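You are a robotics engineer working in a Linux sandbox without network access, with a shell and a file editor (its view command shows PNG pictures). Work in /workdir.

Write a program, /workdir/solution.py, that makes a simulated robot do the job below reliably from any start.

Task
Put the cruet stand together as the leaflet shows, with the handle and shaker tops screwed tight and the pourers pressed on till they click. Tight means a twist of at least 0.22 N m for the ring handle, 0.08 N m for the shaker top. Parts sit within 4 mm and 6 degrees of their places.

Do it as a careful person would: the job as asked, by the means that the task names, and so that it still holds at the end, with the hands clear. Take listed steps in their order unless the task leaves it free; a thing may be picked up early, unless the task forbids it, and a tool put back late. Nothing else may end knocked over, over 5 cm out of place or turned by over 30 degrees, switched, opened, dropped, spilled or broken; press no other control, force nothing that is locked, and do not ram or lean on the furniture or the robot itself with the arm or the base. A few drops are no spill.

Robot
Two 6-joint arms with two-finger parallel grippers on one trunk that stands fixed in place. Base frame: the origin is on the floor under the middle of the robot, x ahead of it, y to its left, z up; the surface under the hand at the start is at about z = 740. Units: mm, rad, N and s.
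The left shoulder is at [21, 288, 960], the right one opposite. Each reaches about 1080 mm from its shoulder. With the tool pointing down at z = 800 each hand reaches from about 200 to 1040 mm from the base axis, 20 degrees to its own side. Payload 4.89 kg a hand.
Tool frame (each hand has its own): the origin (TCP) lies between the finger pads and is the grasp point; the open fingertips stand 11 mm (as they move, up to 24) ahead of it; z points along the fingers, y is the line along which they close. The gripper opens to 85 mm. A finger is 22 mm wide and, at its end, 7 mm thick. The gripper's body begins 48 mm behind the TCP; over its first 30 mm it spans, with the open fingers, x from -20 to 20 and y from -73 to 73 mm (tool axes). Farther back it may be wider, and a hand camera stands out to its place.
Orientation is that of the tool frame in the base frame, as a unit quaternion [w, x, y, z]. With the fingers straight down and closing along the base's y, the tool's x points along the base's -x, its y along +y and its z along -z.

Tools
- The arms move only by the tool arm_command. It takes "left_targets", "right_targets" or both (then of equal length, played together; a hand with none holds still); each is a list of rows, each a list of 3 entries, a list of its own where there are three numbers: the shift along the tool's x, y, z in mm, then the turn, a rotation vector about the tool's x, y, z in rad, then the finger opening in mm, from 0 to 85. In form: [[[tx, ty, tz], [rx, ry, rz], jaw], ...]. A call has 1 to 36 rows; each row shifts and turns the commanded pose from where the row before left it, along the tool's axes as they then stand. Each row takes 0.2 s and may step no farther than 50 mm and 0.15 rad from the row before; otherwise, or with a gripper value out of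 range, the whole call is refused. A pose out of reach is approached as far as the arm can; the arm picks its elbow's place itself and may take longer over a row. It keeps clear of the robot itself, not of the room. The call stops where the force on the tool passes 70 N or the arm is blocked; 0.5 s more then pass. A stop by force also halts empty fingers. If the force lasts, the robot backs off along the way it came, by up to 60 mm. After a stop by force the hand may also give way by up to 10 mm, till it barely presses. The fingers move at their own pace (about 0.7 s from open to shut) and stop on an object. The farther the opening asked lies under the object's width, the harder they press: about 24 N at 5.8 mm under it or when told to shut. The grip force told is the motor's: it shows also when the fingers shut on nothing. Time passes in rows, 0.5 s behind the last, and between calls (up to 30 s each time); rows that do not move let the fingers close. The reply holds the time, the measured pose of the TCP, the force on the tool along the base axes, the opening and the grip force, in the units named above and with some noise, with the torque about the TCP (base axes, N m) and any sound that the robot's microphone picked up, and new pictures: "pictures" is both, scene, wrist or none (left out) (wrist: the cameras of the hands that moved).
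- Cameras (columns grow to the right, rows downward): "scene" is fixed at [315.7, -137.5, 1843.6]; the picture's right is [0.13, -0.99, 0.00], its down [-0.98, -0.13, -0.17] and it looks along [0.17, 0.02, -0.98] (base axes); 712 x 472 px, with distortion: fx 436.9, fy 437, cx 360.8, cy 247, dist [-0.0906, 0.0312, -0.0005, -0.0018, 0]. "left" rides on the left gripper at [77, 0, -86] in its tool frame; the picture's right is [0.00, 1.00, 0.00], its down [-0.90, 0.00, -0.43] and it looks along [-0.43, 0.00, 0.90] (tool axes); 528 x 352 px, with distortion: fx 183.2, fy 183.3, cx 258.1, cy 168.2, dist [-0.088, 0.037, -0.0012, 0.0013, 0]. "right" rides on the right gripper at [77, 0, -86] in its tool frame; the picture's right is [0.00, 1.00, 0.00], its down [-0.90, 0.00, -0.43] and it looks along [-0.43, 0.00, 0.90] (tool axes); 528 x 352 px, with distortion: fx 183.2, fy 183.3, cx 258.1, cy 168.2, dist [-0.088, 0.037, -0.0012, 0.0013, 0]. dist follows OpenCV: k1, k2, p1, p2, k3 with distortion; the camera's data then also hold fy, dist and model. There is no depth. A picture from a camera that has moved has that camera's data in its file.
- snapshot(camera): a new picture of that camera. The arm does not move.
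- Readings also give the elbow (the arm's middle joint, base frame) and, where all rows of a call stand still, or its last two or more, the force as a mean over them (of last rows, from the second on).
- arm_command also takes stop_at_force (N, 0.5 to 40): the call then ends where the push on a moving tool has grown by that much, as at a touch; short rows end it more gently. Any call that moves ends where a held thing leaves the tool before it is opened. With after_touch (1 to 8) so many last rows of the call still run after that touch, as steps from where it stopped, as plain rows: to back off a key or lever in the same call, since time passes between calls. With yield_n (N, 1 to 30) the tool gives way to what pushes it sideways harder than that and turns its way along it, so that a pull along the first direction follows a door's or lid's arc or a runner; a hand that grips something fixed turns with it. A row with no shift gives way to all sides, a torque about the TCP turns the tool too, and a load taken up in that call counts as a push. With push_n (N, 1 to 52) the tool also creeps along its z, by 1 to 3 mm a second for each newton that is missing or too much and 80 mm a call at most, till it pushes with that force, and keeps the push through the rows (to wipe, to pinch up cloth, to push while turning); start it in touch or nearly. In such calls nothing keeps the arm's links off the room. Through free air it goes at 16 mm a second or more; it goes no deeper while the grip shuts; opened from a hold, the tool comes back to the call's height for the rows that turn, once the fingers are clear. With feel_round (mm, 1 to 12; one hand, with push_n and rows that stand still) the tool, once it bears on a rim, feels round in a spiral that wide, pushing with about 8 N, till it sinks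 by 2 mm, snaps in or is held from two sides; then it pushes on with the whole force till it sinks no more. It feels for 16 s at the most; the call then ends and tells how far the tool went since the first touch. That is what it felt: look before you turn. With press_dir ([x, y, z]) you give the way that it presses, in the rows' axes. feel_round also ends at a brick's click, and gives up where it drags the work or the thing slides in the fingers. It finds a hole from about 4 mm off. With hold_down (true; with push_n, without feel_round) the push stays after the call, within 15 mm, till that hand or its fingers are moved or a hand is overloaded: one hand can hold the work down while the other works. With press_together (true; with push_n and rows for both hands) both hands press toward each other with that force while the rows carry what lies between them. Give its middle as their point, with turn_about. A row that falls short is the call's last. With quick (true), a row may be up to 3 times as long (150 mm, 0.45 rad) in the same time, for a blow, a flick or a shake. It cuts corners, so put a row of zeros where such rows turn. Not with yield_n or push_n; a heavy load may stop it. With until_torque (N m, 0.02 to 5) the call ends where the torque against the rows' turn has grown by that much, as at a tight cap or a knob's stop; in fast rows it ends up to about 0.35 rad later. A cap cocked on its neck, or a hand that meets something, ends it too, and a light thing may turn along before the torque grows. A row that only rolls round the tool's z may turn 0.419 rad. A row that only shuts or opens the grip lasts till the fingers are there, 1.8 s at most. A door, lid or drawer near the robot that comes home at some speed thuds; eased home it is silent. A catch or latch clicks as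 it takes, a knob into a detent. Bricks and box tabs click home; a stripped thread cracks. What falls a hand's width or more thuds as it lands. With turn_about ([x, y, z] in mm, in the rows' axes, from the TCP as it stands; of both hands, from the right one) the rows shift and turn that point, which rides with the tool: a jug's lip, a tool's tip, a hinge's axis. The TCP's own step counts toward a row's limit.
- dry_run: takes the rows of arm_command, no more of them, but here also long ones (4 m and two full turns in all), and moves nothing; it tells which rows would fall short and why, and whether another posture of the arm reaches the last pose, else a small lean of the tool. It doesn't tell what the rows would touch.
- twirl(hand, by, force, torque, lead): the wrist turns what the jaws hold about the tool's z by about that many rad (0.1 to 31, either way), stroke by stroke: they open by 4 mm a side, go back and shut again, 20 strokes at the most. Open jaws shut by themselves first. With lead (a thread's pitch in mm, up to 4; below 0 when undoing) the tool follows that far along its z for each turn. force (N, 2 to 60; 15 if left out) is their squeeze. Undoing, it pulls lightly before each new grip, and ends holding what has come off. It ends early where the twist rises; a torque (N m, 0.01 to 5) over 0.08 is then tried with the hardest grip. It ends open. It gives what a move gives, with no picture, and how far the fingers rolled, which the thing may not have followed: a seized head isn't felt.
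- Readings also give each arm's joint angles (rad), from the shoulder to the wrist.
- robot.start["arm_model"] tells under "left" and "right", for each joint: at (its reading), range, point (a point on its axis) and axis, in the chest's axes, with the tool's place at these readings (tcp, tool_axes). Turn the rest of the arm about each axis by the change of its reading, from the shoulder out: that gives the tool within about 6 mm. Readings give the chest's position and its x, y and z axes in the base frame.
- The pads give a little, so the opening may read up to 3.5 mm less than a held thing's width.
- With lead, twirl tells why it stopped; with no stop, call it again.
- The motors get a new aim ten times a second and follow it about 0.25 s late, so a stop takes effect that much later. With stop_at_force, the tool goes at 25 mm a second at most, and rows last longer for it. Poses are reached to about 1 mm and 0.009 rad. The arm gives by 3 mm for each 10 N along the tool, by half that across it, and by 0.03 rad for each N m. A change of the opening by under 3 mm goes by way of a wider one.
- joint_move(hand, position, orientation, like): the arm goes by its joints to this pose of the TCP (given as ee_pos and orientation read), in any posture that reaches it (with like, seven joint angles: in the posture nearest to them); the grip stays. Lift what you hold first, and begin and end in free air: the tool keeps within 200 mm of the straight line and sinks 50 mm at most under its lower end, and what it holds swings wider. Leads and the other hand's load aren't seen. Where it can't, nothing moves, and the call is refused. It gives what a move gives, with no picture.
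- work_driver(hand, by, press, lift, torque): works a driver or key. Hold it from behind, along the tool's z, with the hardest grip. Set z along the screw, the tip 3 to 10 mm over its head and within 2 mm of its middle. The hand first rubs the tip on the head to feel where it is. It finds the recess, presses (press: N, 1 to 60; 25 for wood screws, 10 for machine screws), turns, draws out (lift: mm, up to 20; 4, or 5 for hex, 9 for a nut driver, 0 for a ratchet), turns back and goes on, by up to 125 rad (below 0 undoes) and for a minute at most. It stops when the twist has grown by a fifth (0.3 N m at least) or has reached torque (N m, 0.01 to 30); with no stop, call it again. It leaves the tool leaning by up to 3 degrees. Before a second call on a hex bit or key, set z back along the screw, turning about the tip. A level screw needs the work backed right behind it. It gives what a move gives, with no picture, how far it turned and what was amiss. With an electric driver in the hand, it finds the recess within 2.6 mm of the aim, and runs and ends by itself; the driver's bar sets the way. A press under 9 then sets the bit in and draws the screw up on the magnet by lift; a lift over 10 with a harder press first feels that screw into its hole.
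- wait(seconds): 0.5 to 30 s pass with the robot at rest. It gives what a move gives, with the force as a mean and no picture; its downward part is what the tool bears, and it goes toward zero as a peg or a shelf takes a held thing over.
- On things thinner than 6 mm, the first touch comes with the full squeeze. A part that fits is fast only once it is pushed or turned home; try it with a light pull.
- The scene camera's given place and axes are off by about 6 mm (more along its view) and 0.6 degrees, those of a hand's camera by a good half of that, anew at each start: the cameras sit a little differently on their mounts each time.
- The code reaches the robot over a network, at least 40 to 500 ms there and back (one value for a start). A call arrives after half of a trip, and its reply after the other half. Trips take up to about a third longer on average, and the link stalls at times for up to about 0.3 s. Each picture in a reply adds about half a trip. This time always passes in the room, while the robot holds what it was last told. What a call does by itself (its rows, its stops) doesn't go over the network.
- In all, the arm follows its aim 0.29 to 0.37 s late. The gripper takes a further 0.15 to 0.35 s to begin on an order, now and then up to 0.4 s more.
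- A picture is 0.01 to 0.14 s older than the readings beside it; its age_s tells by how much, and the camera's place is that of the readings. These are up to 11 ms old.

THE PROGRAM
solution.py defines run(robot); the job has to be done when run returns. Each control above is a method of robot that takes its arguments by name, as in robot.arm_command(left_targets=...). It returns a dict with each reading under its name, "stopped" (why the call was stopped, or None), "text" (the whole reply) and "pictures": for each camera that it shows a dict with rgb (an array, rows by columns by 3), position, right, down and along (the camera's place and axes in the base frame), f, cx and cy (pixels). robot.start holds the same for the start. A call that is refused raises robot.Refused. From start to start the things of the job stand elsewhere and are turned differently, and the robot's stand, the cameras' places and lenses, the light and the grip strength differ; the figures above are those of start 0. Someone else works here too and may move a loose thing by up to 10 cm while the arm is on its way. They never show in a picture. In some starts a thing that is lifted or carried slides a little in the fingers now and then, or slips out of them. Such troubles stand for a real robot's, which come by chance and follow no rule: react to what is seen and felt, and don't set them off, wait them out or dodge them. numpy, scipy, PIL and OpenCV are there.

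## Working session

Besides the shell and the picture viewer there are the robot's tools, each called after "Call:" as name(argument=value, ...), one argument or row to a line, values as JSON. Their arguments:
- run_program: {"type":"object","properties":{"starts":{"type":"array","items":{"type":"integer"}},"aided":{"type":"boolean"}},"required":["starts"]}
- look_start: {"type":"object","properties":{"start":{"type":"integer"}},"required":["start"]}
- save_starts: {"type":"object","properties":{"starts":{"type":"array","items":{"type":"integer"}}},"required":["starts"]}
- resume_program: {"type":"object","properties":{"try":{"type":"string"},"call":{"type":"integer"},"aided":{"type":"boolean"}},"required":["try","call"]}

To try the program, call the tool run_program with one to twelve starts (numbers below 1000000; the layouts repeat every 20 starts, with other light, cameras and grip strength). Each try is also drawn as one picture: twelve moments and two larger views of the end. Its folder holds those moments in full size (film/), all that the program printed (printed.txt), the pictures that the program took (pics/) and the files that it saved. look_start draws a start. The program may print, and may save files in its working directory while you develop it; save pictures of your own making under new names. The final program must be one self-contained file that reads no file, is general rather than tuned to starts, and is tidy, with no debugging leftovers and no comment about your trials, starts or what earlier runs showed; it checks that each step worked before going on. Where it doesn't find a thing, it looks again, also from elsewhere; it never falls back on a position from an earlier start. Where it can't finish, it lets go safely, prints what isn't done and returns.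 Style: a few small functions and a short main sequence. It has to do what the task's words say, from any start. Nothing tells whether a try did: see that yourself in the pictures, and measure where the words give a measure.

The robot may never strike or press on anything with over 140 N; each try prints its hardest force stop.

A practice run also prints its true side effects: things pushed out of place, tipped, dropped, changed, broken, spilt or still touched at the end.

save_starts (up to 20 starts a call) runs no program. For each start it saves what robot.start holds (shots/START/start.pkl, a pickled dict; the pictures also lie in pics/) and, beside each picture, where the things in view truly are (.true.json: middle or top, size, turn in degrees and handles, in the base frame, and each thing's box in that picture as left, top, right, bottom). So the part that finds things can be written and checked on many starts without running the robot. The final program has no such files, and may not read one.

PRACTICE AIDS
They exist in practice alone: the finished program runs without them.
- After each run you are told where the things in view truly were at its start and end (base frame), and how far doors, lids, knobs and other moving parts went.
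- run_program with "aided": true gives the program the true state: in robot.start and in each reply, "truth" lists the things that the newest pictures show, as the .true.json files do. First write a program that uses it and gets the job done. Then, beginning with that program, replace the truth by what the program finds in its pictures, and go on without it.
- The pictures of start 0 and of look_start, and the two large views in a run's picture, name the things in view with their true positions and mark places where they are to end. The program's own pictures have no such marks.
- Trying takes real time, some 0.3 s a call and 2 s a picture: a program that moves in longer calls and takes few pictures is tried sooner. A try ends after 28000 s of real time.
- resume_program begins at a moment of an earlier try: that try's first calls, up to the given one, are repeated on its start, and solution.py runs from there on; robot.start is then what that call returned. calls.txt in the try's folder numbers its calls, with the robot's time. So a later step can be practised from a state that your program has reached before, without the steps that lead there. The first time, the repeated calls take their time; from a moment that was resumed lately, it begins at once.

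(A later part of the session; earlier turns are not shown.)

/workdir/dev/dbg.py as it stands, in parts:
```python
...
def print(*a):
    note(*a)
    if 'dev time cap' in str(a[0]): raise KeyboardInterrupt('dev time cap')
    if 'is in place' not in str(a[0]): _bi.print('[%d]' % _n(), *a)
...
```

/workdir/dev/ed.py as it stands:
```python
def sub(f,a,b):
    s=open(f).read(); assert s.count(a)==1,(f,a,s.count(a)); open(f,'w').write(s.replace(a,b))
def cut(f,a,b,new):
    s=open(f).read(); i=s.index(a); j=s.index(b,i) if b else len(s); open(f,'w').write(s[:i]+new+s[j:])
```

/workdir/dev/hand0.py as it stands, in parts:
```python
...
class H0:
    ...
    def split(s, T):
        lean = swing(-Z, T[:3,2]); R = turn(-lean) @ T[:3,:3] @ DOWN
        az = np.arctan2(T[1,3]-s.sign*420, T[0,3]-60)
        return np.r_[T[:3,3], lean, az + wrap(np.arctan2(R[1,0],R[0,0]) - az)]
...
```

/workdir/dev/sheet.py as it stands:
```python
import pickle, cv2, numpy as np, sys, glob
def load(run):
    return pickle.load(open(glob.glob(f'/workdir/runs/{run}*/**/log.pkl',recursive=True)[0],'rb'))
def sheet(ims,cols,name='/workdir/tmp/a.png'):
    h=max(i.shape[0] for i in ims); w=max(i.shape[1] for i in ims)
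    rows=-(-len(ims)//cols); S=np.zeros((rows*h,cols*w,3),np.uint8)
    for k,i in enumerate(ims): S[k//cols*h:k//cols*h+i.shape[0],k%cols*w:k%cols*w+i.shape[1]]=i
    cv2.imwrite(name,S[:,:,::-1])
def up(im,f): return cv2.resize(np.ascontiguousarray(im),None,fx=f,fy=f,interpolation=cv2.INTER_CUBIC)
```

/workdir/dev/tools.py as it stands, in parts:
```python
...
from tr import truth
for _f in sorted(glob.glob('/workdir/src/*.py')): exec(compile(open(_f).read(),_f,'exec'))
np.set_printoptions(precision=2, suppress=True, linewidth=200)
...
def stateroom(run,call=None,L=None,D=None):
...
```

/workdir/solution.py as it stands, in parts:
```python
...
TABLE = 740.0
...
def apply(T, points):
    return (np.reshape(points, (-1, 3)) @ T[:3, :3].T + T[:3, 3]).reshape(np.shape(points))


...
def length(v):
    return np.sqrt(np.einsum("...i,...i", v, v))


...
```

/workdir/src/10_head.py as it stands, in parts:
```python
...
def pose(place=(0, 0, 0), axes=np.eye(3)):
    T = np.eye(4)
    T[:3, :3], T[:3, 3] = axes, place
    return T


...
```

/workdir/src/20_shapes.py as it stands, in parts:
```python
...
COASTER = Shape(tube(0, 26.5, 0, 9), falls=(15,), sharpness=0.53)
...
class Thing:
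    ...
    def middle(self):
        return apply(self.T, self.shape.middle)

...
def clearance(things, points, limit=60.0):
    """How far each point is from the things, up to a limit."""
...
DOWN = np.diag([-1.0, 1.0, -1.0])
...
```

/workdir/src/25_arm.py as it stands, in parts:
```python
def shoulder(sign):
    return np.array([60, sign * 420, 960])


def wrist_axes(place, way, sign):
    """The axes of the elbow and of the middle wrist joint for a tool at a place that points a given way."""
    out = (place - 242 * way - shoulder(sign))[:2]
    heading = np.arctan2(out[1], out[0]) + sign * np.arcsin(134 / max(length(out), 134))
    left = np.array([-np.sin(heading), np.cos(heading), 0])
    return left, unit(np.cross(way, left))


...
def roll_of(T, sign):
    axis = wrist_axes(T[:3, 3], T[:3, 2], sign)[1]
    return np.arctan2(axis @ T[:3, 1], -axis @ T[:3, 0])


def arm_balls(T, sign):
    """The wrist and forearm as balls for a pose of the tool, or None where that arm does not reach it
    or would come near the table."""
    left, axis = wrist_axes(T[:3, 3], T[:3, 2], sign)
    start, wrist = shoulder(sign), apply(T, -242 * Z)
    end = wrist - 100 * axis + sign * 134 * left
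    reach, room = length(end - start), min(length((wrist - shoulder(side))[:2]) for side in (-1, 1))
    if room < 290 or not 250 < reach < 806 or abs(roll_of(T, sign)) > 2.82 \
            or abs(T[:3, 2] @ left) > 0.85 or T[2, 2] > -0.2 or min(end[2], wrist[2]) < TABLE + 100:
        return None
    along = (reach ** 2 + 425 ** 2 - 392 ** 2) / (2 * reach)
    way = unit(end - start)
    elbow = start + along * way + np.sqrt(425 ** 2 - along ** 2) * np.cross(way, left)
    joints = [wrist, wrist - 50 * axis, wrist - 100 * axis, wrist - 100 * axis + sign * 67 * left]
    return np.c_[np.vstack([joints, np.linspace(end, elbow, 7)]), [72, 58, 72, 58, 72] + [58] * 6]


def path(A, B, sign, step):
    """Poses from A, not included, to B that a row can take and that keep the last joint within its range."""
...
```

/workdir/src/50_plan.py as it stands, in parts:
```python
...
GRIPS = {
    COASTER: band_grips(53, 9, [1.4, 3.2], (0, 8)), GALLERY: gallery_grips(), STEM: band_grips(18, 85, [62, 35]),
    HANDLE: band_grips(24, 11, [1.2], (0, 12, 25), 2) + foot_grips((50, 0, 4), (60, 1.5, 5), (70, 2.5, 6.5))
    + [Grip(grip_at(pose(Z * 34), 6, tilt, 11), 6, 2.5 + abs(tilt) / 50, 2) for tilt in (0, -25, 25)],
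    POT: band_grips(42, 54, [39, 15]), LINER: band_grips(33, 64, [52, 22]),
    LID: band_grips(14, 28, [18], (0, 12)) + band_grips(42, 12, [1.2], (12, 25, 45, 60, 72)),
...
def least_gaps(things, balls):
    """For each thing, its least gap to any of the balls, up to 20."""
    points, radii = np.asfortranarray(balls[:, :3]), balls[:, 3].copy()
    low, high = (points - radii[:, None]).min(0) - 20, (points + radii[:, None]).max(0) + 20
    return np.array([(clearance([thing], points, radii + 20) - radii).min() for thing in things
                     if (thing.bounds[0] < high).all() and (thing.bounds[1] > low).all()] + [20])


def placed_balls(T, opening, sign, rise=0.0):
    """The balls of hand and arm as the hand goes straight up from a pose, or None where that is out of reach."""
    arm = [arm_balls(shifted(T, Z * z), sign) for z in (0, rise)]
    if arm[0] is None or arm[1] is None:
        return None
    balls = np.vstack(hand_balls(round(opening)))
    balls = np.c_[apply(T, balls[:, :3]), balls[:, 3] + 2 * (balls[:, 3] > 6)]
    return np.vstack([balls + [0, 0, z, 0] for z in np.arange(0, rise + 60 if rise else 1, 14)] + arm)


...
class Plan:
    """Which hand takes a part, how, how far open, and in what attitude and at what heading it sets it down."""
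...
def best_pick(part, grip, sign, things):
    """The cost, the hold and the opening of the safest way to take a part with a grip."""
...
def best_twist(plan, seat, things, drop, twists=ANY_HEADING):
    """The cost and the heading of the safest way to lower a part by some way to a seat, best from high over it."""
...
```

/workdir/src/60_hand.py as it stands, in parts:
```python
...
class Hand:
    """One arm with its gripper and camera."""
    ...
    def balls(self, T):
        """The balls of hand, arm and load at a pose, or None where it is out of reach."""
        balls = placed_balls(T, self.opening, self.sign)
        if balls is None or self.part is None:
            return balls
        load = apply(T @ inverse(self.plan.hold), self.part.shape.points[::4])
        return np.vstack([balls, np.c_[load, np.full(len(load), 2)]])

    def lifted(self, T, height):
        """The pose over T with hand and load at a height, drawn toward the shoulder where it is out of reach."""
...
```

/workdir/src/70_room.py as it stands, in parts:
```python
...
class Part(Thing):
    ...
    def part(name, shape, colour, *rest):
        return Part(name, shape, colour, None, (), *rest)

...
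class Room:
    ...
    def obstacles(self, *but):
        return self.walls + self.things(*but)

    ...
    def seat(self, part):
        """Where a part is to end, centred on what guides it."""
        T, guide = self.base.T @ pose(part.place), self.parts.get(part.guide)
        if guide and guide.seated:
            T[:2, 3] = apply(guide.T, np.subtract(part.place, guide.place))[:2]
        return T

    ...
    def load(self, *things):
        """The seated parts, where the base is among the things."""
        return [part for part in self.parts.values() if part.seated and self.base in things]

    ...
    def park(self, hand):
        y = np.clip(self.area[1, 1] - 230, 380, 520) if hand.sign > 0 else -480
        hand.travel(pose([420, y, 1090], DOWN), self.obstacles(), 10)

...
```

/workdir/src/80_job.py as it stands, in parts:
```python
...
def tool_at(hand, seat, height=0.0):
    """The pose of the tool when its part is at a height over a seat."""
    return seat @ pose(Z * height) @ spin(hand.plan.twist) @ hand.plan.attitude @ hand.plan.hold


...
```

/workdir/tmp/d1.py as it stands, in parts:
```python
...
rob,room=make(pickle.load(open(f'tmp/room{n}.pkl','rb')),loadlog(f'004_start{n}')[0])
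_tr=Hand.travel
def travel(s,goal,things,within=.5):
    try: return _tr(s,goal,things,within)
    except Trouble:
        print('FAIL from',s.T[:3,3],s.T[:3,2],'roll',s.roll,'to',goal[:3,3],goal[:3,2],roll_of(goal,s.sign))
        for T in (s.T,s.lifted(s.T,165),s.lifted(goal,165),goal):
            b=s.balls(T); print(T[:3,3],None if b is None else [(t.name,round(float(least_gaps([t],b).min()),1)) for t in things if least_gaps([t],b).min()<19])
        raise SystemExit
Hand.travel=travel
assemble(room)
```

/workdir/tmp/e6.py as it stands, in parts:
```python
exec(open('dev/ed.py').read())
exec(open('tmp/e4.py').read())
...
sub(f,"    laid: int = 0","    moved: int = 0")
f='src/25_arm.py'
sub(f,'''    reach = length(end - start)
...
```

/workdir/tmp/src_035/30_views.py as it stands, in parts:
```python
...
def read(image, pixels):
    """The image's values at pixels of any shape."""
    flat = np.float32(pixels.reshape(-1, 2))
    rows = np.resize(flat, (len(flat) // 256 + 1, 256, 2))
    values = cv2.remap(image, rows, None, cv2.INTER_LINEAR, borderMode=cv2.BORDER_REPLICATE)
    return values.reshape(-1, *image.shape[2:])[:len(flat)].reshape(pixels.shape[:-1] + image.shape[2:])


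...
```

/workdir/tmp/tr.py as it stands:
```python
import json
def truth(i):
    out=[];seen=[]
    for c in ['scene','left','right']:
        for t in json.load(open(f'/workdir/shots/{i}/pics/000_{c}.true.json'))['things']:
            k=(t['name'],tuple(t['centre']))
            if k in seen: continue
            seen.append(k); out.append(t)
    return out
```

```bash
cd /workdir; cut -c1-230 runs/040_start2/printed.txt; cat tmp/q8.py; cat tmp/q9.py
```

```text
left [ 364. -325.  854.] [-0.05  0.2  -0.98] roll -0.7 wrist [ 377. -374. 1091.] reach 761 9 left hand would fall short: row 8, 9 (row 8: the arm would meet the other arm; short by 47.0 mm and 0.0 rad; no clear posture reaches the
left [ 259. -245.  859.] [-0.09 -0.19 -0.98] roll 0.4 wrist [ 280. -199. 1096.] reach 558 11 left hand would fall short: row 9, 10, 11 (row 9: the arm would meet the other arm; short by 12.0 mm and 0.035 rad; no clear posture reac
left [ 503. -408.  790.] [ 0.39 -0.15 -0.91] roll -0.8 wrist [ 408. -371. 1009.] reach 760 10 left hand would fall short: row 7, 8 (row 7: the arm would meet the other arm; short by 14.0 mm and 0.017 rad; another posture of the ar
left [ 423. -384.  784.] [ 0.  0. -1.] roll -2.4 wrist [ 423. -384. 1026.] reach 775 18 left hand would fall short: row 15, 16, 17, 18 (row 15: the arm would meet the other arm; short by 20.0 mm and 0.087 rad; another posture of t
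left [ 427. -425.  839.] [-0.   -0.21 -0.98] roll 1.3 wrist [ 427. -374. 1076.] reach 772 19 left hand would fall short: row 17, 18, 19 (row 17: the arm would meet the other arm; short by 19.0 mm and 0.07 rad; another posture of t
left [ 257. -291.  812.] [-0.38  0.19 -0.91] roll -0.9 wrist [ 349. -337. 1031.] reach 714 10 left hand would fall short: row 8, 9, 10 (row 8: the arm would meet the other arm; short by 13.0 mm and 0.0 rad; no clear posture reache
left 6 of 170
right [371. 391. 791.] [-0.41  0.11 -0.91] roll 2.1 wrist [ 470.  365. 1011.] reach 780 17 right hand would fall short: row 14, 15 (row 14: the arm would meet the other arm; short by 41.0 mm and 0.14 rad; another posture of the ar
right [319. 253. 791.] [-0.32 -0.28 -0.91] roll 0.1 wrist [ 397.  320. 1010.] reach 717 10 right hand would fall short: row 8, 9, 10 (row 8: the arm would meet the other arm; short by 62.0 mm and 0.0 rad; another posture of the ar
right [419. 477. 823.] [-0.07  0.42 -0.91] roll 1.8 wrist [ 435.  376. 1042.] reach 777 14 right hand would fall short: row 10, 11, 12, 13, 14 (row 10: the arm would meet the other arm; short by 25.0 mm and 0.052 rad; no clear pos
right [308. 446. 782.] [-0.2   0.06 -0.98] roll -0.9 wrist [ 357.  433. 1019.] reach 796 18 right hand would fall short: row 13, 14, 15, 16, 17, 18 (row 13: the arm would meet the other arm; short by 15.0 mm and 0.035 rad; another
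right [398. 371. 806.] [ 0. -0. -1.] roll -2.3 wrist [ 398.  371. 1048.] reach 755 27 right hand would fall short: row 22, 23, 24, 25, 26, 27 (row 22: the arm would meet the other arm; short by 11.0 mm and 0.052 rad; no clear post
right [400. 330. 838.] [-0. -0. -1.] roll -1.6 wrist [ 400.  330. 1080.] reach 722 21 right hand would fall short: row 19, 20, 21 (row 19: the arm would meet the other arm; short by 12.0 mm and 0.052 rad; no clear posture reaches 
right [ 258. -336.  816.] [-0.51  0.7  -0.5 ] roll -2.3 wrist [ 380. -506.  937.] reach 260 17 right hand would fall short: row 14, 15, 16, 17 (row 14: the arm would meet the robot's body; short by 16.0 mm and 0.087 rad; another p
right 7 of 170
import sys
exec(open('dev/tools.py').read())
# whole job with perfect perception and a hand that just goes where it is told: checks planning and ways
def fake(self,*goals,**k):
    for g in goals: path(self.T,g,self.sign,40); self.T=g
Hand.move=fake; Hand.settle=lambda s,g,w=0: setattr(s,'T',g); Hand.view=lambda s: None; Hand.pause=lambda *a,**k: None
Hand.twist=lambda s,a,*b,**k: setattr(s,'T',s.T@spin(a))
def jaw(s,o): s.jaw=o; s.opening=o if o else s.want
Hand.set_jaw=jaw
_look=Room.look
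def look(s,h,*a,**k):
    _look(s,h,*a,**k)
    if not h.part: h.opening=85
Room.look=look
Room.make_sure=lambda *a: True; Room.review=lambda *a: True; Room.confirm=lambda *a: True; Room.seen_in_place=lambda *a: True; Room.find_again=lambda *a: None
merit=lambda *a: (1,100); check_hold=lambda *a: None; press_pourer=lambda h: None
def lower(h,seat): h.T=tool_at(h,seat,h.part.thread)
def fasten(room,part): part.tight=True; part.T=room.seat(part)
_pick=pick_up; LOG=[]
def pick_up(room,part,plan):
    plan.hand.want=plan.grip.width; return _pick(room,part,plan)
import builtins
def print(*a):
    if 'in place' not in a[0]: LOG.append(a[0].replace(' on a free spot',''))
for run in sys.argv[1:]:
    room=stateroom(run); room.active=room.hands[1]; LOG.clear()
    for h in room.hands: h.T=pose([420,h.sign*400,1090],DOWN)
    try: assemble(room)
    except Trouble as t: LOG.append('FAILED %s'%t)
    builtins.print(run,LOG,flush=True)
import sys
exec(open('dev/tools.py').read())
# whole job with perfect perception and a hand that just goes where it is told: checks planning and ways
def fake(self,*goals,**k):
    for g in goals: path(self.T,g,self.sign,40); self.T=g
Hand.move=fake; Hand.settle=lambda s,g,w=0: setattr(s,'T',g); Hand.view=lambda s: None; Hand.pause=lambda *a,**k: None
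Hand.twist=lambda s,a,*b,**k: setattr(s,'T',s.T@spin(a))
def jaw(s,o): s.jaw=o; s.opening=o if o else s.want
Hand.set_jaw=jaw
_look=Room.look
def look(s,h,*a,**k):
    _look(s,h,*a,**k)
    if not h.part: h.opening=85
Room.look=look
Room.make_sure=lambda *a: True; Room.review=lambda *a: True; Room.confirm=lambda *a: True; Room.seen_in_place=lambda *a: True; Room.find_again=lambda *a: None
merit=lambda *a: (1,100); check_hold=lambda *a: None; press_pourer=lambda h: None
def lower(h,seat): h.T=tool_at(h,seat,h.part.thread)
def fasten(room,part): part.tight=True; part.T=room.seat(part)
_pick=pick_up; LOG=[]
def pick_up(room,part,plan):
    plan.hand.want=plan.grip.width; return _pick(room,part,plan)
import builtins
def print(*a):
    if 'in place' not in a[0]: LOG.append(a[0].replace(' on a free spot',''))

runs=sorted(os.path.basename(r) for r in glob.glob('runs/03[34]_*'))
CACHE={}
def scene(seed):
    rng=np.random.default_rng(seed); run=runs[seed%20]
    if run not in CACHE: L=rawlog(run); CACHE[run]=(L[:1],dump(run))
    room=stateroom(run,None,*CACHE[run]); room.active=room.hands[1]; notes=[]
    for h in room.hands: h.T=pose([420,h.sign*400,1090],DOWN)
    inside=lambda P:((P[:,:2]>room.area[0]+25)&(P[:,:2]<room.area[1]-25)).all()
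    for _ in range(60):
        a=rng.uniform(0,7); T=shifted(room.base.T,np.array([np.cos(a),np.sin(a),0])*rng.uniform(40,100))@spin(rng.uniform(-.5,.5)); P=apply(T,BASE.points)
        if inside(P) and clearance(room.things(room.base),P).min()>5 and all(Thing('b',BASE,T=T).distance(t.points).min()>5 for t in room.loose()): room.base.T=T; notes.append('base'); break
    for part in rng.choice([p for p in room.parts.values() if p.shape in SIDE_GRIPS],3,replace=False):
        lean={HANDLE:102,LID:rng.choice([100,135]),TOP:rng.choice([90,180]),POURER:108}.get(part.shape,90)*DEG
        for _ in range(200):
            R=turn(Z*rng.uniform(0,7))@turn(X*lean); u=rng.uniform(); xy=(u*part.middle+(1-u)*room.base.middle)[:2]+rng.normal(0,70,2)
            T=pose([*xy,TABLE-(part.shape.points@R[2]).min()],R); P=apply(T,part.shape.points)
            on=clearance(room.boards,P*[1,1,0]+Z*(TABLE+4))<0
            if on.all(): T=shifted(T,Z*MAT); P=P+Z*MAT
            if inside(P) and (on.all() or not on.any()) and clearance([t for t in room.things(part) if t.shape is not BOARD],P).min()>3: part.T=T; notes.append((part.name,part.middle.round().tolist())); break
    return run,room,notes
new=arm_balls
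g=dict(globals()); exec(open('tmp/src_035/25_arm.py').read(),g); old=g['arm_balls']
if __name__=='__main__':
  for seed in range(*map(int,sys.argv[1:4])):
    for tag,fn in (('new',new),):
        arm_balls=fn; run,room,notes=scene(seed); LOG.clear()
        try: assemble(room); ok=True
        except Trouble as t: ok=False; LOG.append('FAILED %s'%t)
        builtins.print(seed,tag,'ok' if ok else 'FAIL',len(LOG),[l for l in LOG if 'Trouble' in l] if ok else (run,notes,LOG[-6:]),flush=True)
        if ok: break
```

```bash
cd /workdir; cat > tmp/bp.py <<'E'
exec(open('dev/tools.py').read())
for r in sorted(os.path.basename(r) for r in glob.glob('runs/03[34]_*')):
    room=stateroom(r); print(r, room.base.T[:3,3].round(), room.area.round().tolist())
E
python3 tmp/bp.py; nproc
```

```text
033_start400 [609.  -6. 740.] [[250.0, -565.0], [1040.0, 625.0]]
033_start401 [657. 113. 740.] [[230.0, -465.0], [990.0, 725.0]]
033_start402 [586.  50. 740.] [[225.0, -515.0], [990.0, 675.0]]
033_start403 [426. 184. 740.] [[220.0, -365.0], [990.0, 825.0]]
033_start404 [625.   5. 740.] [[250.0, -565.0], [1040.0, 630.0]]
033_start405 [571. 107. 740.] [[250.0, -465.0], [1040.0, 725.0]]
033_start406 [738.  90. 740.] [[300.0, -515.0], [1090.0, 680.0]]
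033_start407 [568.  91. 740.] [[220.0, -465.0], [990.0, 725.0]]
033_start408 [638.   9. 740.] [[250.0, -565.0], [1040.0, 625.0]]
033_start409 [504.  -5. 740.] [[225.0, -565.0], [990.0, 630.0]]
033_start410 [736. 150. 740.] [[350.0, -415.0], [1135.0, 775.0]]
033_start411 [596. 143. 740.] [[230.0, -415.0], [990.0, 775.0]]
034_start12 [636.  50. 740.] [[250.0, -515.0], [1040.0, 680.0]]
034_start13 [732. 121. 740.] [[300.0, -465.0], [1090.0, 725.0]]
034_start14 [647. 191. 740.] [[250.0, -365.0], [1040.0, 825.0]]
034_start15 [447. 100. 740.] [[230.0, -465.0], [990.0, 725.0]]
034_start16 [617. 146. 740.] [[250.0, -415.0], [1040.0, 775.0]]
034_start17 [643.  -2. 740.] [[250.0, -565.0], [1040.0, 630.0]]
034_start18 [754. 150. 740.] [[350.0, -415.0], [1140.0, 775.0]]
034_start19 [649. 147. 740.] [[225.0, -415.0], [990.0, 775.0]]
2
```

```bash
cd /workdir; pkill -f q9.py; cat tmp/q2a.txt | tail -8; python3 - <<'E'
exec(open('dev/ed.py').read())
import re
p='src/25_arm.py'
import glob
for p in glob.glob('src/*.py'):
    s=open(p).read()
    if 'def arm_balls' in s:
        old=s[s.index('def arm_balls'):s.index('    along = (reach')]
        new='''def arm_balls(T, sign):
    """The wrist and forearm as balls for a pose of the tool, or None where that arm does not reach it
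    or would come near the table, a shoulder or the other arm's parking place."""
    left, axis = wrist_axes(T[:3, 3], T[:3, 2], sign)
    start, wrist = shoulder(sign), apply(T, -242 * Z)
    end = wrist - 100 * axis + sign * 134 * left
    reach, room = length(end - start), min(length((wrist - shoulder(side))[:2]) for side in (-1, 1))
    if room < 290 or length(wrist[:2] - [420, -sign * 470]) < 170 or not 265 < reach < 806 \\
            or abs(roll_of(T, sign)) > 2.82 or abs(T[:3, 2] @ left) > 0.85 or T[2, 2] > -0.2 \\
            or min(end[2], wrist[2]) < TABLE + 100:
        return None
'''
        open(p,'w').write(s.replace(old,new)); print(p)
E
cat src/*.py > solution.py; python3 -m py_compile solution.py; awk 'length>120' src/*.py
(timeout 560 python3 tmp/q8.py $(cd runs; ls -d 033_*) > tmp/q8a.txt 2>&1 &) ; timeout 560 python3 tmp/q8.py $(cd runs; ls -d 034_*) > tmp/q8b.txt 2>&1; sleep 45; cat tmp/q8a.txt tmp/q8b.txt
```

```text
54 new ok 5 []
55 new ok 4 []
56 new ok 7 []
57 new ok 5 []
58 new ok 3 []
59 new ok 3 []
60 new ok 4 []
src/25_arm.py
033_start400 ['Standing the pepper shaker.']
033_start401 ['Standing the lid.']
033_start402 ['Standing the salt shaker.']
033_start403 ['Trouble: no hand can get at the left coaster.', 'Trouble: no hand can get at the left coaster.', 'Trouble: no hand can get at the left coaster.', 'Trouble: no hand can get at the left coaster.', 'FAILED no hand can get at the left coaster']
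033_start404 ['Laying the red cruet.', 'Standing the red cruet.']
033_start405 []
033_start406 ['Trouble: there is no free way for the right hand.']
033_start407 []
033_start408 ['Standing the pepper top.']
033_start409 ['Standing the liner.', 'Laying the red cruet.', 'Standing the red cruet.']
033_start410 ['Standing the left coaster.', 'Standing the right coaster.', 'Standing the pot.', 'Standing the pepper top.']
034_start12 []
034_start13 []
034_start14 ['Standing the right coaster.', 'Standing the green pourer.']
034_start15 ['Standing the right coaster.']
034_start16 ['Standing the pepper top.', 'Laying the green pourer.', 'Standing the green pourer.']
034_start17 ['Laying the red cruet.', 'Standing the red cruet.']
034_start18 ['Standing the salt top.', 'Standing the green cruet.']
034_start19 []
```

```bash
cd /workdir; cat dev/tools.py | head -30; for v in "250 170" "265 0" "250 0"; do set -- $v; sed -i -E "s/sign \* 470\]\) < [0-9]+ or not [0-9]+ < reach/sign * 470]) < $2 or not $1 < reach/" src/25_arm.py; grep -n "470" src/25_arm.py; timeout 200 python3 tmp/q8.py 033_start403 034_start15; done
```

```text
import sys, glob, pickle, json, time, os
sys.path.insert(0,'/workdir/dev'); sys.path.insert(0,'/workdir/tmp')
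from sheet import sheet, up
from tr import truth
for _f in sorted(glob.glob('/workdir/src/*.py')): exec(compile(open(_f).read(),_f,'exec'))
np.set_printoptions(precision=2, suppress=True, linewidth=200)
def loadlog(run):
    L=pickle.load(open(glob.glob(f'/workdir/runs/{run}/log.pkl')[0],'rb'))
    return [x[2] if isinstance(x,tuple) else x for x in L]
def toolpose(r,s):
    q=r[s+'_orientation']; return pose(r[s+'_ee_pos'],Rotation.from_quat([*q[1:],q[0]]).as_matrix())
_a=np.arctan2(.4305,.9026)
NOM=pose([77,0,-86],np.array([[0,1,0],[-np.cos(_a),0,-np.sin(_a)],[-np.sin(_a),0,np.cos(_a)]]).T)
def logviews(run,mounts=None):
    V=[]
    for i,r in enumerate(loadlog(run)):
        if 'left_orientation' in r: last=r
        for s in ('left','right'):
            if s in r.get('pictures',{}):
                v=View(r['pictures'][s],toolpose(last,s),last[s+'_opening'],NOM if mounts is None else mounts[s]); v.side=s; v.i=i; V.append(v)
    return V
X0={'left':[-1.299,3.571,1.893,-0.13,0.075,0.073],'right':[0.039,3.841,-4.305,0.095,0.002,-0.165]}
M0={s:NOM@pose(x[:3],turn(np.array(x[3:])*DEG)) for s,x in X0.items()}
def overlay(v,shape,T,others=(),size=300,pad=1.25,more=(),gamma=.75):
    c=apply(T,shape.middle); uv=v.project(c); r=max(12,shape.reach*pad/v.pixel_size(c)*1.1); f=size/2/r
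    A=np.array([[f,0,size/2-f*uv[0]],[0,f,size/2-f*uv[1]]])
    im=cv2.warpAffine(np.ascontiguousarray(v.rgb),A,(size,size),flags=cv2.INTER_CUBIC); im=(255*(im/255.)**gamma).astype(np.uint8)
    for k,(sh,t) in enumerate([(shape,T),*more]):
        P,_=seen_edges(sh,t,v,others)
        for p in v.project(P)*f+A[:,2]: cv2.circle(im,(int(p[0]*16),int(p[1]*16)),14,[(255,0,255),(0,255,255)][k>0],-1,cv2.LINE_AA,4)
37:    if room < 290 or length(wrist[:2] - [420, -sign * 470]) < 170 or not 250 < reach < 806 \
033_start403 ['Trouble: no hand can get at the left coaster.', 'Trouble: no hand can get at the left coaster.', 'Trouble: no hand can get at the left coaster.', 'Trouble: no hand can get at the left coaster.', 'FAILED no hand can get at the left coaster']
034_start15 ['Standing the right coaster.']
37:    if room < 290 or length(wrist[:2] - [420, -sign * 470]) < 0 or not 265 < reach < 806 \
033_start403 ['Standing the left coaster.', 'Standing the right coaster.']
034_start15 ['Standing the right coaster.']
37:    if room < 290 or length(wrist[:2] - [420, -sign * 470]) < 0 or not 250 < reach < 806 \
033_start403 ['Standing the left coaster.', 'Standing the right coaster.']
034_start15 ['Standing the right coaster.']
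```

```bash
cd /workdir; head -12 runs/033_start403/printed.txt | cut -c1-150; echo; head -12 runs/035_start423/printed.txt| cut -c1-150; cat > tmp/bp.py <<'E'
exec(open('dev/tools.py').read())
room=stateroom('033_start403')
for h in room.hands: h.T=pose([420,h.sign*400,1090],DOWN)
print(room.base.T.round(2))
for n in ('left coaster','right coaster'):
    p=room.parts[n]; print(n,p.middle.round(),room.seat(p)[:3,3].round())
    for h in room.hands:
        best=min((best_pick(p,g,h.sign,room.obstacles(p)) for g in GRIPS[COASTER]),key=lambda o:o[0])
        print(h.side,'pick',best[0], None if best[1] is None else arm_balls(p.T@best[1],h.sign)[0].round())
        if best[1] is not None:
            plan=Plan(h,GRIPS[COASTER][0],best[1],60,np.eye(4)); print('  place',best_twist(plan,room.seat(p),room.obstacles(p),20))
        print('  wrist room', [length((room.seat(p)[:3,3]-shoulder(s))[:2]).round() for s in (1,-1)], [length((p.middle-shoulder(s))[:2]).round() for s in (1,-1)])
E
python3 tmp/bp.py
```

```text
[101] OFFSET 0
[113] far true 22 believed 28.1
[119] close True true 22 believed 22.5
[120] trued true 22 believed 22.5
[171] end true 1 believed 0.4
[172] real 696 s, cpu 29 s, 173 calls

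Standing the left coaster on a free spot.
The left coaster is in place.
Standing the right coaster on a free spot.
The right coaster is in place.
The gallery is in place.
The stem is in place.
The ring handle is in place.
The pot is in place.
The liner is in place.
The lid is in place.
The salt shaker is in place.
The pepper shaker is in place.
[[ -0.97  -0.26   0.   426.26]
 [  0.26  -0.97  -0.   183.95]
 [  0.     0.     1.   740.  ]
 [  0.     0.     0.     1.  ]]
left coaster [441. 388. 750.] [470. 147. 760.]
left pick inf None
  wrist room [np.float64(493.0), np.float64(700.0)] [np.float64(382.0), np.float64(893.0)]
right pick 1.1762299342641769 [352. 378. 997.  72.]
  place (np.float64(1.0535372658475124), np.float64(5.497787143782138))
  wrist room [np.float64(493.0), np.float64(700.0)] [np.float64(382.0), np.float64(893.0)]
right coaster [577. 347. 752.] [370. 174. 760.]
left pick 0.4737988661021162 [ 561.  305. 1010.   72.]
  place (np.float64(0.5694952884944953), np.float64(4.71238898038469))
  wrist room [np.float64(395.0), np.float64(670.0)] [np.float64(522.0), np.float64(925.0)]
right pick 1.1948807080415147 [581. 242. 992.  72.]
  place (np.float64(0.723389324126637), np.float64(0.7853981633974483))
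  wrist room [np.float64(395.0), np.float64(670.0)] [np.float64(522.0), np.float64(925.0)]
```

```bash
cd /workdir; cat src/*.py > /tmp/cur.py; diff tmp/solution_036.py /tmp/cur.py; sed -n 18,34p runs/035_start423/calls.txt | cut -c1-200
```

```text
20a21
> CRUISE = 165
248a250,251
> # The beam that carries the arms, and the mast on it.
> TRUNK = Shape(Slab((340, 1160, 805)), Slab((220, 220, 1600), 100))
367c370
<     or would come near the table."""
---
>     or would come near the table, a shoulder or the other arm's parking place."""
371,373c374,377
<     reach = length(end - start)
<     if length((wrist - start)[:2]) < 290 or not 250 < reach < 806 or abs(roll_of(T, sign)) > 2.82 \
<             or abs(T[:3, 2] @ left) > 0.85 or T[2, 2] > -0.2 or min(end[2], wrist[2]) < TABLE + 100:
---
>     reach, room = length(end - start), min(length((wrist - shoulder(side))[:2]) for side in (-1, 1))
>     if room < 290 or length(wrist[:2] - [420, -sign * 470]) < 0 or not 250 < reach < 806 \
>             or abs(roll_of(T, sign)) > 2.82 or abs(T[:3, 2] @ left) > 0.85 or T[2, 2] > -0.2 \
>             or min(end[2], wrist[2]) < TABLE + 100:
992c996
<     """The cost and the heading of the safest way to lower a part by some way to a seat."""
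---
>     """The cost and the heading of the safest way to lower a part by some way to a seat, best from high over it."""
997c1001,1002
<             options.append((risk(T, plan.grip.release, sign, things, drop) + strain(T, sign), twist))
---
>             cramped = arm_balls(shifted(T, Z * (TABLE + CRUISE + 10 - seat[2, 3])), sign) is None
>             options.append((risk(T, plan.grip.release, sign, things, drop) + strain(T, sign) + 1.5 * cramped, twist))
1018d1022
< CRUISE = 165
1121,1122c1125,1127
<         """Goes up, across and down to a pose, as low as is safe."""
<         for height, detour in product(range(CRUISE, 400, 35), (False, True)):
---
>         """Goes up, across and down to a pose, as low as is safe. Only a high way may pass close to something."""
>         ways = [(height, 8) for height in range(CRUISE, 400, 35)] + [(270, 0)]
>         for (height, margin), detour in product(ways, (False, True)):
1126c1131
<             margins = [0] + [8] * (1 + detour) + [0]
---
>             margins = [0] + [margin] * (1 + detour) + [0]
1146c1151
<     laid: int = 0
---
>     moved: int = 0
1196c1201
<         self.leaflet, self.walls = Thing("leaflet", LEAFLET), []
---
>         self.leaflet, self.walls = Thing("leaflet", LEAFLET), [Thing("trunk", TRUNK, T=np.eye(4))]
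1297d1301
<         self.walls = [Thing("trunk", Shape(Slab((380, 380, 1600), 150)), T=np.eye(4))]
1381c1385,1386
<             if length(apply(flat, thing.shape.points) - apply(T, thing.shape.points)).mean() < 3.5:
---
>             off = apply(flat, thing.shape.points) - apply(T, thing.shape.points)
>             if length(off - Z * np.clip(off[:, 2].min(), 0, 5)).mean() < 3.5:
1484a1490
>     part.tried += (plan,)
1499d1504
<     part.tried += (plan,)
1585c1590
<     for lean, spot in product(leans, islice(room.free_spots(part), part.laid % 4, part.laid % 4 + 4)):
---
>     for lean, spot in product(leans, islice(room.free_spots(part), part.moved % 5, part.moved % 5 + 4)):
1592c1597
<                 part.laid += lean > ROCKING
---
>                 part.moved += 1
1609,1615c1614,1617
<     """Takes a close look at a part that no hand can get at, and sets a neighbour of it aside."""
<     hand, before = room.nearest_hand(part.middle), part.T
<     seen = room.make_sure(part, [room.look(hand, part.middle, roll, 80, part) for roll in (-1, 1)])
<     if seen and length((part.T - before)[:3, 3]) < 5 and abs(lean_of(part.T) - lean_of(before)) < 0.15:
<         gaps = {other: clearance([other], part.points).min() for other in room.loose(part)}
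<         if not any(set_aside(room, other) for other in sorted(gaps, key=gaps.get) if gaps[other] < 45):
<             raise Trouble(f"no hand can get at the {part.name}")
---
>     """Sets aside a neighbour of a part that no hand can get at."""
>     gaps = {other: clearance([other], part.points).min() for other in room.loose(part)}
>     if not any(set_aside(room, other) for other in sorted(gaps, key=gaps.get) if gaps[other] < 45):
>         raise Trouble(f"no hand can get at the {part.name}")
1686,1687c1688,1695
< def twist_reaches(hand, torque):
<     """Turns on in small steps; True once the twist has stayed over a torque."""
---
> def short_of(hand, T):
>     """How far the wrist has still to roll to a pose on the ring, which is the same every half turn."""
>     return wrap(2 * (roll_of(T, hand.sign) - hand.roll)) / 2
> 
> 
> def twist_reaches(hand, torque, lined_up):
>     """Turns on in small steps; True once the twist has stayed over a torque, or over a third more than that
>     while the hand is short of a pose."""
1692c1700,1701
<         if np.mean(felt[-3:]) > torque or min(felt[-2:]) > torque + 0.04:
---
>         enough = torque * (4 / 3 if short_of(hand, lined_up) > 1.5 * DEG else 1)
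>         if np.mean(felt[-3:]) > enough or min(felt[-2:]) > enough + 0.04:
1713c1722
<     miss = wrap(2 * (roll_of(room.seat(part) @ spin(THREAD_START) @ ON_RING, hand.sign) - hand.roll)) / 2
---
>     miss = short_of(hand, room.seat(part) @ spin(THREAD_START) @ ON_RING)
1730c1739
<             tight = twist_reaches(hand, 0.29)
---
>             tight = twist_reaches(hand, 0.29, room.seat(part) @ ON_RING)
1787a1797,1805
> def straight_plan(room, part):
>     """The plan that takes a part straight to its place, or None."""
>     if lean_of(part.T) > 0.18 and part.shape is not HANDLE:
>         return None
>     grips = [grip for grip in GRIPS[part.shape] if grip.straight or part.shape is not TOP]
>     return plan_move(part, room.seat(part), room.hands, room.obstacles(part), part.entry - part.place[2] + 15, grips,
>                      twists=HEADINGS.get(part.shape, ANY_HEADING))
> 
> 
1789c1807,1808
<     """The plan that takes a part straight to its place, or None after something was moved to make that possible."""
---
>     """A straight plan for a part, or None after something was done to make one possible.
>     A part that no hand seems to get at is looked at closely before a neighbour is moved."""
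1792,1799c1811,1816
<     blocker = resting_on(room, part)
<     if blocker and set_aside(room, blocker):
<         return None
<     if lean_of(part.T) < 0.18 or part.shape is HANDLE:
<         grips = [grip for grip in GRIPS[part.shape] if grip.straight or part.shape is not TOP]
<         plan = plan_move(part, room.seat(part), room.hands, room.obstacles(part), part.entry - part.place[2] + 15,
<                          grips, twists=HEADINGS.get(part.shape, ANY_HEADING))
<         if plan:
---
>     for looked in (False, True):
>         blocker = resting_on(room, part)
>         if blocker and set_aside(room, blocker):
>             return None
>         plan = straight_plan(room, part)
>         if plan or set_aside(room, part):
1801,1803c1818,1822
<     if not set_aside(room, part):
<         make_way(room, part)
<     return None
---
>         if not looked:
>             hand = room.nearest_hand(part.middle)
>             if not room.make_sure(part, [room.look(hand, part.middle, roll, 80, part) for roll in (-1, 1)]):
>                 return None
>     return make_way(room, part)
18 35.0 s arm_command
19 37.8 s arm_command
20 39.0 s arm_command
21 41.5 s arm_command
22 46.6 s arm_command
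23 48.5 s arm_command
24 49.7 s arm_command
25 52.4 s arm_command
26 53.5 s arm_command
27 55.9 s arm_command
28 57.1 s arm_command
29 59.7 s arm_command
30 60.9 s arm_command
31 63.3 s arm_command
32 64.5 s arm_command
33 66.7 s arm_command
34 67.9 s arm_command
```

```bash
cd /workdir; python3 - <<'E'
import glob
p='src/25_arm.py'
s=open(p).read()
old=s[s.index('def arm_balls'):s.index('    along = (reach')]
new='''def arm_balls(T, sign):
    """The wrist and forearm as balls for a pose of the tool, or None where that arm does not reach it
    or would come near the table."""
    left, axis = wrist_axes(T[:3, 3], T[:3, 2], sign)
    start, wrist = shoulder(sign), apply(T, -242 * Z)
    end = wrist - 100 * axis + sign * 134 * left
    reach, room = length(end - start), min(length((wrist - shoulder(side))[:2]) for side in (-1, 1))
    if room < 290 or not 250 < reach < 806 or abs(roll_of(T, sign)) > 2.82 \\
            or abs(T[:3, 2] @ left) > 0.85 or T[2, 2] > -0.2 or min(end[2], wrist[2]) < TABLE + 100:
        return None
'''
open(p,'w').write(s.replace(old,new))
E
ls -d runs/*start3 runs/*start[0-9][02468]3 runs/*start[02468]3 2>/dev/null; for r in runs/035_start423 runs/033_start403; do ls $r/pics | grep png | sed -n 17,34p | tr '\n' ' '; echo; done; cat tmp/pc.py
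```

```text
runs/004_start3
runs/019_start3
runs/023_start3
runs/024_start103
runs/026_start303
runs/029_start403
runs/033_start403
runs/035_start423
042_right.png 045_right.png 047_right.png 050_right.png 053_right.png 059_left.png 065_left.png 071_left.png 074_left.png 082_left.png 085_left.png 087_left.png 091_left.png 098_left.png 102_left.png 109_left.png 112_left.png 116_right.png 
041_right.png 044_right.png 046_right.png 049_right.png 051_right.png 057_left.png 061_left.png 064_left.png 068_left.png 076_left.png 078_left.png 088_left.png 091_left.png 094_left.png 097_left.png 104_left.png 107_left.png 117_left.png 
import sys,glob,json,cv2,numpy as np
sys.path.insert(0,'/workdir/dev'); from sheet import sheet
def pic(run,n):
    f=glob.glob(f'/workdir/runs/{run}/pics/{n:03d}_*.png')[0]; return cv2.imread(f)[:,:,::-1], json.load(open(f[:-3]+'json'))
def proj(j,p):
    d=np.array(p,float)-j['position']; x,y,z=d@j['right'],d@j['down'],d@j['along']; x/=z;y/=z; r=x*x+y*y; g=1+r*(j['dist'][0]+j['dist'][1]*r)
    return np.array([x*g*j['f']+j['cx'],y*g*j['fy']+j['cy']]),np.linalg.norm(d)/j['f']
def cr(run,n,p,r=45,size=300):
    im,j=pic(run,n)
    if p is None: uv,ps=np.array([j['cx'],j['cy']+50]),0.7
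    else: uv,ps=proj(j,p)
    f=size/2/(r/ps); A=np.array([[f,0,size/2-f*uv[0]],[0,f,size/2-f*uv[1]]])
    o=cv2.warpAffine(np.ascontiguousarray(im),A,(size,size),flags=cv2.INTER_CUBIC); cv2.putText(o,f'{run[-3:]}:{n}',(3,14),0,.45,(255,255,0),1); return o
```

```bash
cd /workdir; python3 - <<'E'
import glob,json,numpy as np
for run in ('035_start423','026_start303','024_start103','023_start3'):
    print(run); print(open(f'runs/{run}/printed.txt').read()[:330].replace('\n',' | '))
    for f in sorted(glob.glob(f'runs/{run}/pics/*.json')):
        n=f.split('/')[-1]
        if 'true' in n or 'scene' in n: continue
        if 21<int(n[:3])<62:
            j=json.load(open(f)); print('  ',n,np.round(j['position']),np.round(j['along'],2))
E
```

```text
035_start423
Standing the left coaster on a free spot. | The left coaster is in place. | Standing the right coaster on a free spot. | The right coaster is in place. | The gallery is in place. | The stem is in place. | The ring handle is in place. | The pot is in place. | The liner is in place. | The lid is in place. | The salt shaker is in place. | The pepper sha
   023_left.json [ 670.   20. 1034.] [ 0.44  0.37 -0.81]
   026_left.json [603. 121. 981.] [ 0.91 -0.   -0.41]
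   032_right.json [ 402. -342. 1063.] [ 0.26 -0.   -0.97]
   035_right.json [ 399.  -73. 1063.] [ 0.26  0.   -0.96]
   037_right.json [ 561.  -91. 1063.] [ 0.26  0.09 -0.96]
   040_right.json [ 558. -342. 1063.] [ 0.26 -0.   -0.97]
   042_right.json [ 717. -371. 1046.] [ 0.4   0.32 -0.86]
   045_right.json [ 696. -142. 1047.] [ 0.5   0.   -0.86]
   047_right.json [ 706. -166. 1018.] [ 0.25  0.67 -0.7 ]
   050_right.json [ 670.   98. 1038.] [ 0.44 -0.37 -0.82]
   053_right.json [607.   0. 982.] [ 0.91 -0.   -0.42]
   059_left.json [500. 341. 916.] [ 0.43  0.04 -0.9 ]
026_start303
[41] Standing the left coaster on a free spot. | [88] Standing the right coaster on a free spot. | [94] Standing the right coaster on a free spot. | [323] Trouble: the fingers closed to 0 mm on the lid. | [682] real 2989 s, cpu 351 s, 683 calls | 
024_start103
[41] Standing the left coaster on a free spot. | [93] Trouble: the left coaster does not go down to its place. | [143] Trouble: the left coaster does not go down to its place. | [192] Trouble: the left coaster does not go down to its place. | [245] The left coaster is not seen in its place; looking for it. | [274] Standing the right coast
023_start3
[41] Standing the left coaster on a free spot. | [90] Standing the right coaster on a free spot. | [101] Trouble: the right hand was stopped: stopped in row 1 (right hand): the force on the tool passed its limit at 70 N (the readings are from after the stop); the commanded pose is now the measured one. | [375] The pepper shaker is not
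```

```bash
cd /workdir; sed -i 's/np.clip(self.area\[1, 1\] - 230, 380, 520)/np.clip(self.area[1, 1] - 230, 380, 600)/' src/70_room.py; grep -n "380, 600" src/70_room.py; cat src/*.py > solution.py; python3 -m py_compile solution.py; awk 'length>120' src/*.py
(timeout 560 python3 tmp/q8.py $(cd runs; ls -d 033_*) > tmp/q8a.txt 2>&1 &) ; timeout 560 python3 tmp/q8.py $(cd runs; ls -d 034_*) > tmp/q8b.txt 2>&1; sleep 40; cat tmp/q8a.txt tmp/q8b.txt; tail -15 solution.py; cp solution.py tmp/solution_041.py
```

```text
106:        y = np.clip(self.area[1, 1] - 230, 380, 600) if hand.sign > 0 else -480
033_start400 ['Standing the pepper shaker.']
033_start401 ['Standing the lid.']
033_start402 ['Standing the salt shaker.']
033_start403 ['Standing the left coaster.', 'Standing the right coaster.']
033_start404 ['Laying the red cruet.', 'Standing the red cruet.']
033_start405 []
033_start406 ['Trouble: there is no free way for the right hand.']
033_start407 []
033_start408 ['Standing the pepper top.']
033_start409 ['Standing the liner.', 'Laying the red cruet.', 'Standing the red cruet.']
034_start12 []
034_start13 []
034_start14 ['Standing the right coaster.', 'Standing the green pourer.']
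034_start15 ['Standing the right coaster.']
034_start16 ['Standing the pepper top.', 'Laying the green pourer.', 'Standing the green pourer.']
034_start17 ['Laying the red cruet.', 'Standing the red cruet.']
034_start18 ['Standing the salt top.', 'Standing the green cruet.']
034_start19 []
        if part.done:
            print(f"The {part.name} is in place.")


def run(robot):
    room = Room(robot)
    try:
        room.survey()
        assemble(room)
    except Exception as trouble:
        print(f"Giving up: {trouble}. Not done:", ", ".join(part.name for part in to_do(room)))
        with suppress(Trouble, robot.Refused):
            free_hand(room)
    with suppress(Trouble):
        room.park(room.active)
```

```bash
cd /workdir; cat tmp/q8a.txt | tail -2; python3 - <<'E'
s=open('tmp/q8.py').read()
s=s.replace("for run in sys.argv[1:]:","""_tr=Hand.travel
def tr(s,goal,things,within=1.5):
    try: return _tr(s,goal,things,within)
    except Trouble:
        import traceback; builtins.print([f.name for f in traceback.extract_stack()], s.part and s.part.name)
        builtins.print(s.T.round(2),goal.round(2),roll_of(s.T,s.sign),roll_of(goal,s.sign))
        for height in (165,200,270):
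            a,b=s.lifted(s.T,height),s.lifted(goal,height)
            builtins.print(height,a[:3,3].round(),b[:3,3].round())
            for A,B in ((s.T,a),(a,b),(b,goal)):
                bl=[s.balls(T) for T in path(A,B,s.sign,25)]
                builtins.print('   ',''.join('x' if q is None else '.' for q in bl),[(t.name,least_gaps([t],np.vstack([q for q in bl if q is not None])).min().round(1)) for t in things if any(q is not None for q in bl) and least_gaps([t],np.vstack([q for q in bl if q is not None])).min()<9])
        raise
Hand.travel=tr
for run in sys.argv[1:]:""")
open('tmp/q8b.py','w').write(s)
E
timeout 300 python3 tmp/q8b.py 033_start406; grep -n -B2 -A3 "no free way" runs/036_start446/printed.txt
```

```text
033_start409 ['Standing the liner.', 'Laying the red cruet.', 'Standing the red cruet.']
033_start410 ['Standing the left coaster.', 'Standing the right coaster.', 'Standing the pot.', 'Standing the pepper top.']
['<module>', 'assemble', 'bring', 'put_in', 'tr'] green cruet
[[  -0.68   -0.28    0.68  951.03]
 [  -0.2     0.96    0.2  -221.71]
 [  -0.71   -0.     -0.71  878.97]
 [   0.      0.      0.      1.  ]] [[  0.4   -0.83  -0.4  773.28]
 [ -0.59  -0.56   0.59  41.63]
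 [ -0.71   0.    -0.71 970.07]
 [  0.     0.     0.     1.  ]] -0.1915651867305835 -2.077076423901572
165 [ 951. -222.  970.] [773.  42. 970.]
    .... []
    ................ [('ring handle', np.float64(-0.7))]
    . [('ring handle', np.float64(-0.7))]
200 [ 951. -222. 1005.] [ 773.   42. 1005.]
    ...... []
    ................ [('ring handle', np.float64(0.5))]
    .. [('ring handle', np.float64(-0.7))]
270 [ 951. -222. 1075.] [ 748.   25. 1075.]
    ........ []
    ................ []
    ..... [('ring handle', np.float64(-0.7))]
033_start406 ['Trouble: there is no free way for the right hand.']
11-The salt top is in place.
12-The pepper top is in place.
13:Trouble: there is no free way for the right hand.
14-The green cruet is in place.
15-The red cruet is in place.
16-The green pourer is in place.
```

```bash
cd /workdir; sed -i 's/np.arange(0, rise + 60 if rise else 1, 14)/np.arange(0, rise + 100 if rise else 1, 14)/' src/50_plan.py; grep -n "rise + 100" src/*.py
(timeout 560 python3 tmp/q8.py $(cd runs; ls -d 033_* | head -10) > tmp/q8a.txt 2>&1; echo done >> tmp/q8a.txt) & timeout 560 python3 tmp/q8.py $(cd runs; ls -d 034_*; ls -d 033_* | tail -2) > tmp/q8b.txt 2>&1; wait; cat tmp/q8a.txt tmp/q8b.txt
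```

```text
src/50_plan.py:108:    return np.vstack([balls + [0, 0, z, 0] for z in np.arange(0, rise + 100 if rise else 1, 14)] + arm)
033_start400 ['Standing the pepper shaker.']
033_start401 ['Standing the lid.']
033_start402 ['Standing the salt shaker.']
033_start403 ['Standing the left coaster.', 'Standing the right coaster.']
033_start404 ['Laying the red cruet.', 'Standing the red cruet.']
033_start405 []
033_start406 ['Trouble: there is no free way for the right hand.']
033_start407 []
033_start408 ['Standing the pepper top.']
033_start409 ['Standing the liner.', 'Laying the red cruet.', 'Standing the red cruet.']
done
034_start12 []
034_start13 []
034_start14 ['Standing the right coaster.', 'Standing the green pourer.']
034_start15 ['Standing the right coaster.']
034_start16 ['Standing the pepper top.', 'Laying the green pourer.', 'Standing the green pourer.']
034_start17 ['Laying the red cruet.', 'Standing the red cruet.']
034_start18 ['Standing the salt top.', 'Standing the green cruet.']
034_start19 []
033_start410 ['Standing the left coaster.', 'Standing the right coaster.', 'Standing the pot.', 'Standing the pepper top.']
033_start411 []
```

```bash
cd /workdir; python3 - <<'E'
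s=open('tmp/q8b.py').read()
s=s.replace("        raise\n","""        h=s; st=room.seat(h.part); hd=room.parts['ring handle']
        for z in range(0,170,12):
            T=tool_at(h,st,z); pb=placed_balls(T,h.plan.grip.release,h.sign); b=h.balls(T)
            g=clearance([hd],b[:,:3],200.)-b[:,3]; builtins.print(z,T[2,3].round(),least_gaps([hd],pb).min().round(1),least_gaps([hd],b).min().round(1),g.argmin(),len(b),b[g.argmin()].round())
        raise
""")
open('tmp/q8c.py','w').write(s)
E
timeout 300 python3 tmp/q8c.py 033_start406 | tail -16; grep -n "def hand_balls" -A22 src/*.py
```

```text
    .... []
    ................ [('ring handle', np.float64(-0.7))]
    . [('ring handle', np.float64(-0.7))]
200 [ 951. -222. 1005.] [ 773.   42. 1005.]
    ...... []
    ................ [('ring handle', np.float64(0.5))]
    .. [('ring handle', np.float64(-0.7))]
270 [ 951. -222. 1075.] [ 748.   25. 1075.]
    ........ []
    ................ []
    ..... [('ring handle', np.float64(-0.7))]
0 834.0 20.0 20.0 370 378 [784.  73. 871.   2.]
12 846.0 20.0 20.0 362 378 [780.  66. 871.   2.]
24 858.0 20.0 20.0 340 378 [774.  63. 868.   2.]
36 870.0 16.4 17.3 327 378 [769.  69. 870.   2.]
48 882.0 10.4 12.2 0 378 [766.  59. 875.   4.]
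src/20_shapes.py:229:def hand_balls(opening):
src/20_shapes.py-230-    """The gripper as balls in the tool frame, and the same for its camera and the box opposite that."""
src/20_shapes.py-231-    y, tip = opening / 2, tip_reach(opening)
src/20_shapes.py-232-    knee = (0, np.interp(opening, [0, 85], [55, 63]), np.interp(opening, [0, 85], [-64, -87]))
src/20_shapes.py-233-    finger = np.array(
src/20_shapes.py-234-        beads((0, y + 3.5, tip - 3), (0, y + 3.5, tip - 36), 3.6, (-8, -2.7, 2.7, 8))
src/20_shapes.py-235-        + beads((0, y + 8, tip - 14), (0, y + 10, tip - 38), 4.5, (-3.5, 3.5))
src/20_shapes.py-236-        + beads((0, y + 7.5, tip - 45), (0, 13, -77), 6.5, (-13, 0, 13))
src/20_shapes.py-237-        + beads((0, y + 12, tip - 45), (0, y + 24, tip - 51), 7, (-7, 7))
src/20_shapes.py-238-        + beads((0, y + 24, tip - 51), knee, 7, (-7, 7)) + beads(knee, (0, 31, -83), 8, (-6, 6)))
src/20_shapes.py-239-    rim = [[28 * np.cos(t), 28 * np.sin(t), -110, 10.5] for t in np.arange(16) * np.pi / 8]
src/20_shapes.py-240-    palm = (beads((0, -14, -56), (0, 14, -56), 8, (-12, 0, 12)) + beads((0, -20, -72), (0, 20, -72), 14, (-7, 7))
src/20_shapes.py-241-            + beads((0, -26, -92), (0, 26, -92), 15, (-6, 6)) + rim + beads((0, 0, -135), (0, 0, -250), 40))
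src/20_shapes.py-242-    box = beads((-43, -13, -88), (-43, 13, -88), 6.5, (-6.5, 6.5)) + beads((-43, -7, -104), (-43, 7, -104), 15)
src/20_shapes.py-243-    camera = [[83, 0, -100, 21]] + beads((68, 0, -108), (40, 0, -122), 8)
src/20_shapes.py-244-    return np.vstack([finger, finger * [1, -1, 1, 1], palm]), np.array(box + camera)Traceback (most recent call last):
  File "/workdir/tmp/q8c.py", line 27, in tr
    try: return _tr(s,goal,things,within)
                ~~~^^^^^^^^^^^^^^^^^^^^^^
  File "/workdir/src/60_hand.py", line 117, in travel
    raise Trouble(f"there is no free way for the {self.side} hand")
Trouble: there is no free way for the right hand

During handling of the above exception, another exception occurred:

Traceback (most recent call last):
  File "/workdir/tmp/q8c.py", line 46, in <module>
    try: assemble(room)
         ~~~~~~~~^^^^^^
  File "/workdir/src/80_job.py", line 436, in assemble
    (fasten if part.seated else bring)(room, part)
    ~~~~~~~~~~~~~~~~~~~~~~~~~~~~~~~~~~^^^^^^^^^^^^
  File "/workdir/src/80_job.py", line 366, in bring
    put_in(room, part, plan)
    ~~~~~~^^^^^^^^^^^^^^^^^^
  File "/workdir/src/80_job.py", line 147, in put_in
    hand.travel(hand.lifted(tool_at(hand, room.seat(part), entry + 40), CRUISE), room.obstacles(), 4)
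    ~~~~~~~~~~~^^^^^^^^^^^^^^^^^^^^^^^^^^^^^^^^^^^^^^^^^^^^^^^^^^^^^^^^^^^^^^^^^^^^^^^^^^^^^^^^^^^^^^
  File "/workdir/tmp/q8c.py", line 40, in tr
    g=clearance([hd],b[:,:3],200.)-b[:,3]; builtins.print(z,T[2,3].round(),least_gaps([hd],pb).min().round(1),least_gaps([hd],b).min().round(1),g.argmin(),len(b),b[g.argmin()].round())
                     ~^^^^^^
TypeError: 'NoneType' object is not subscriptable
```

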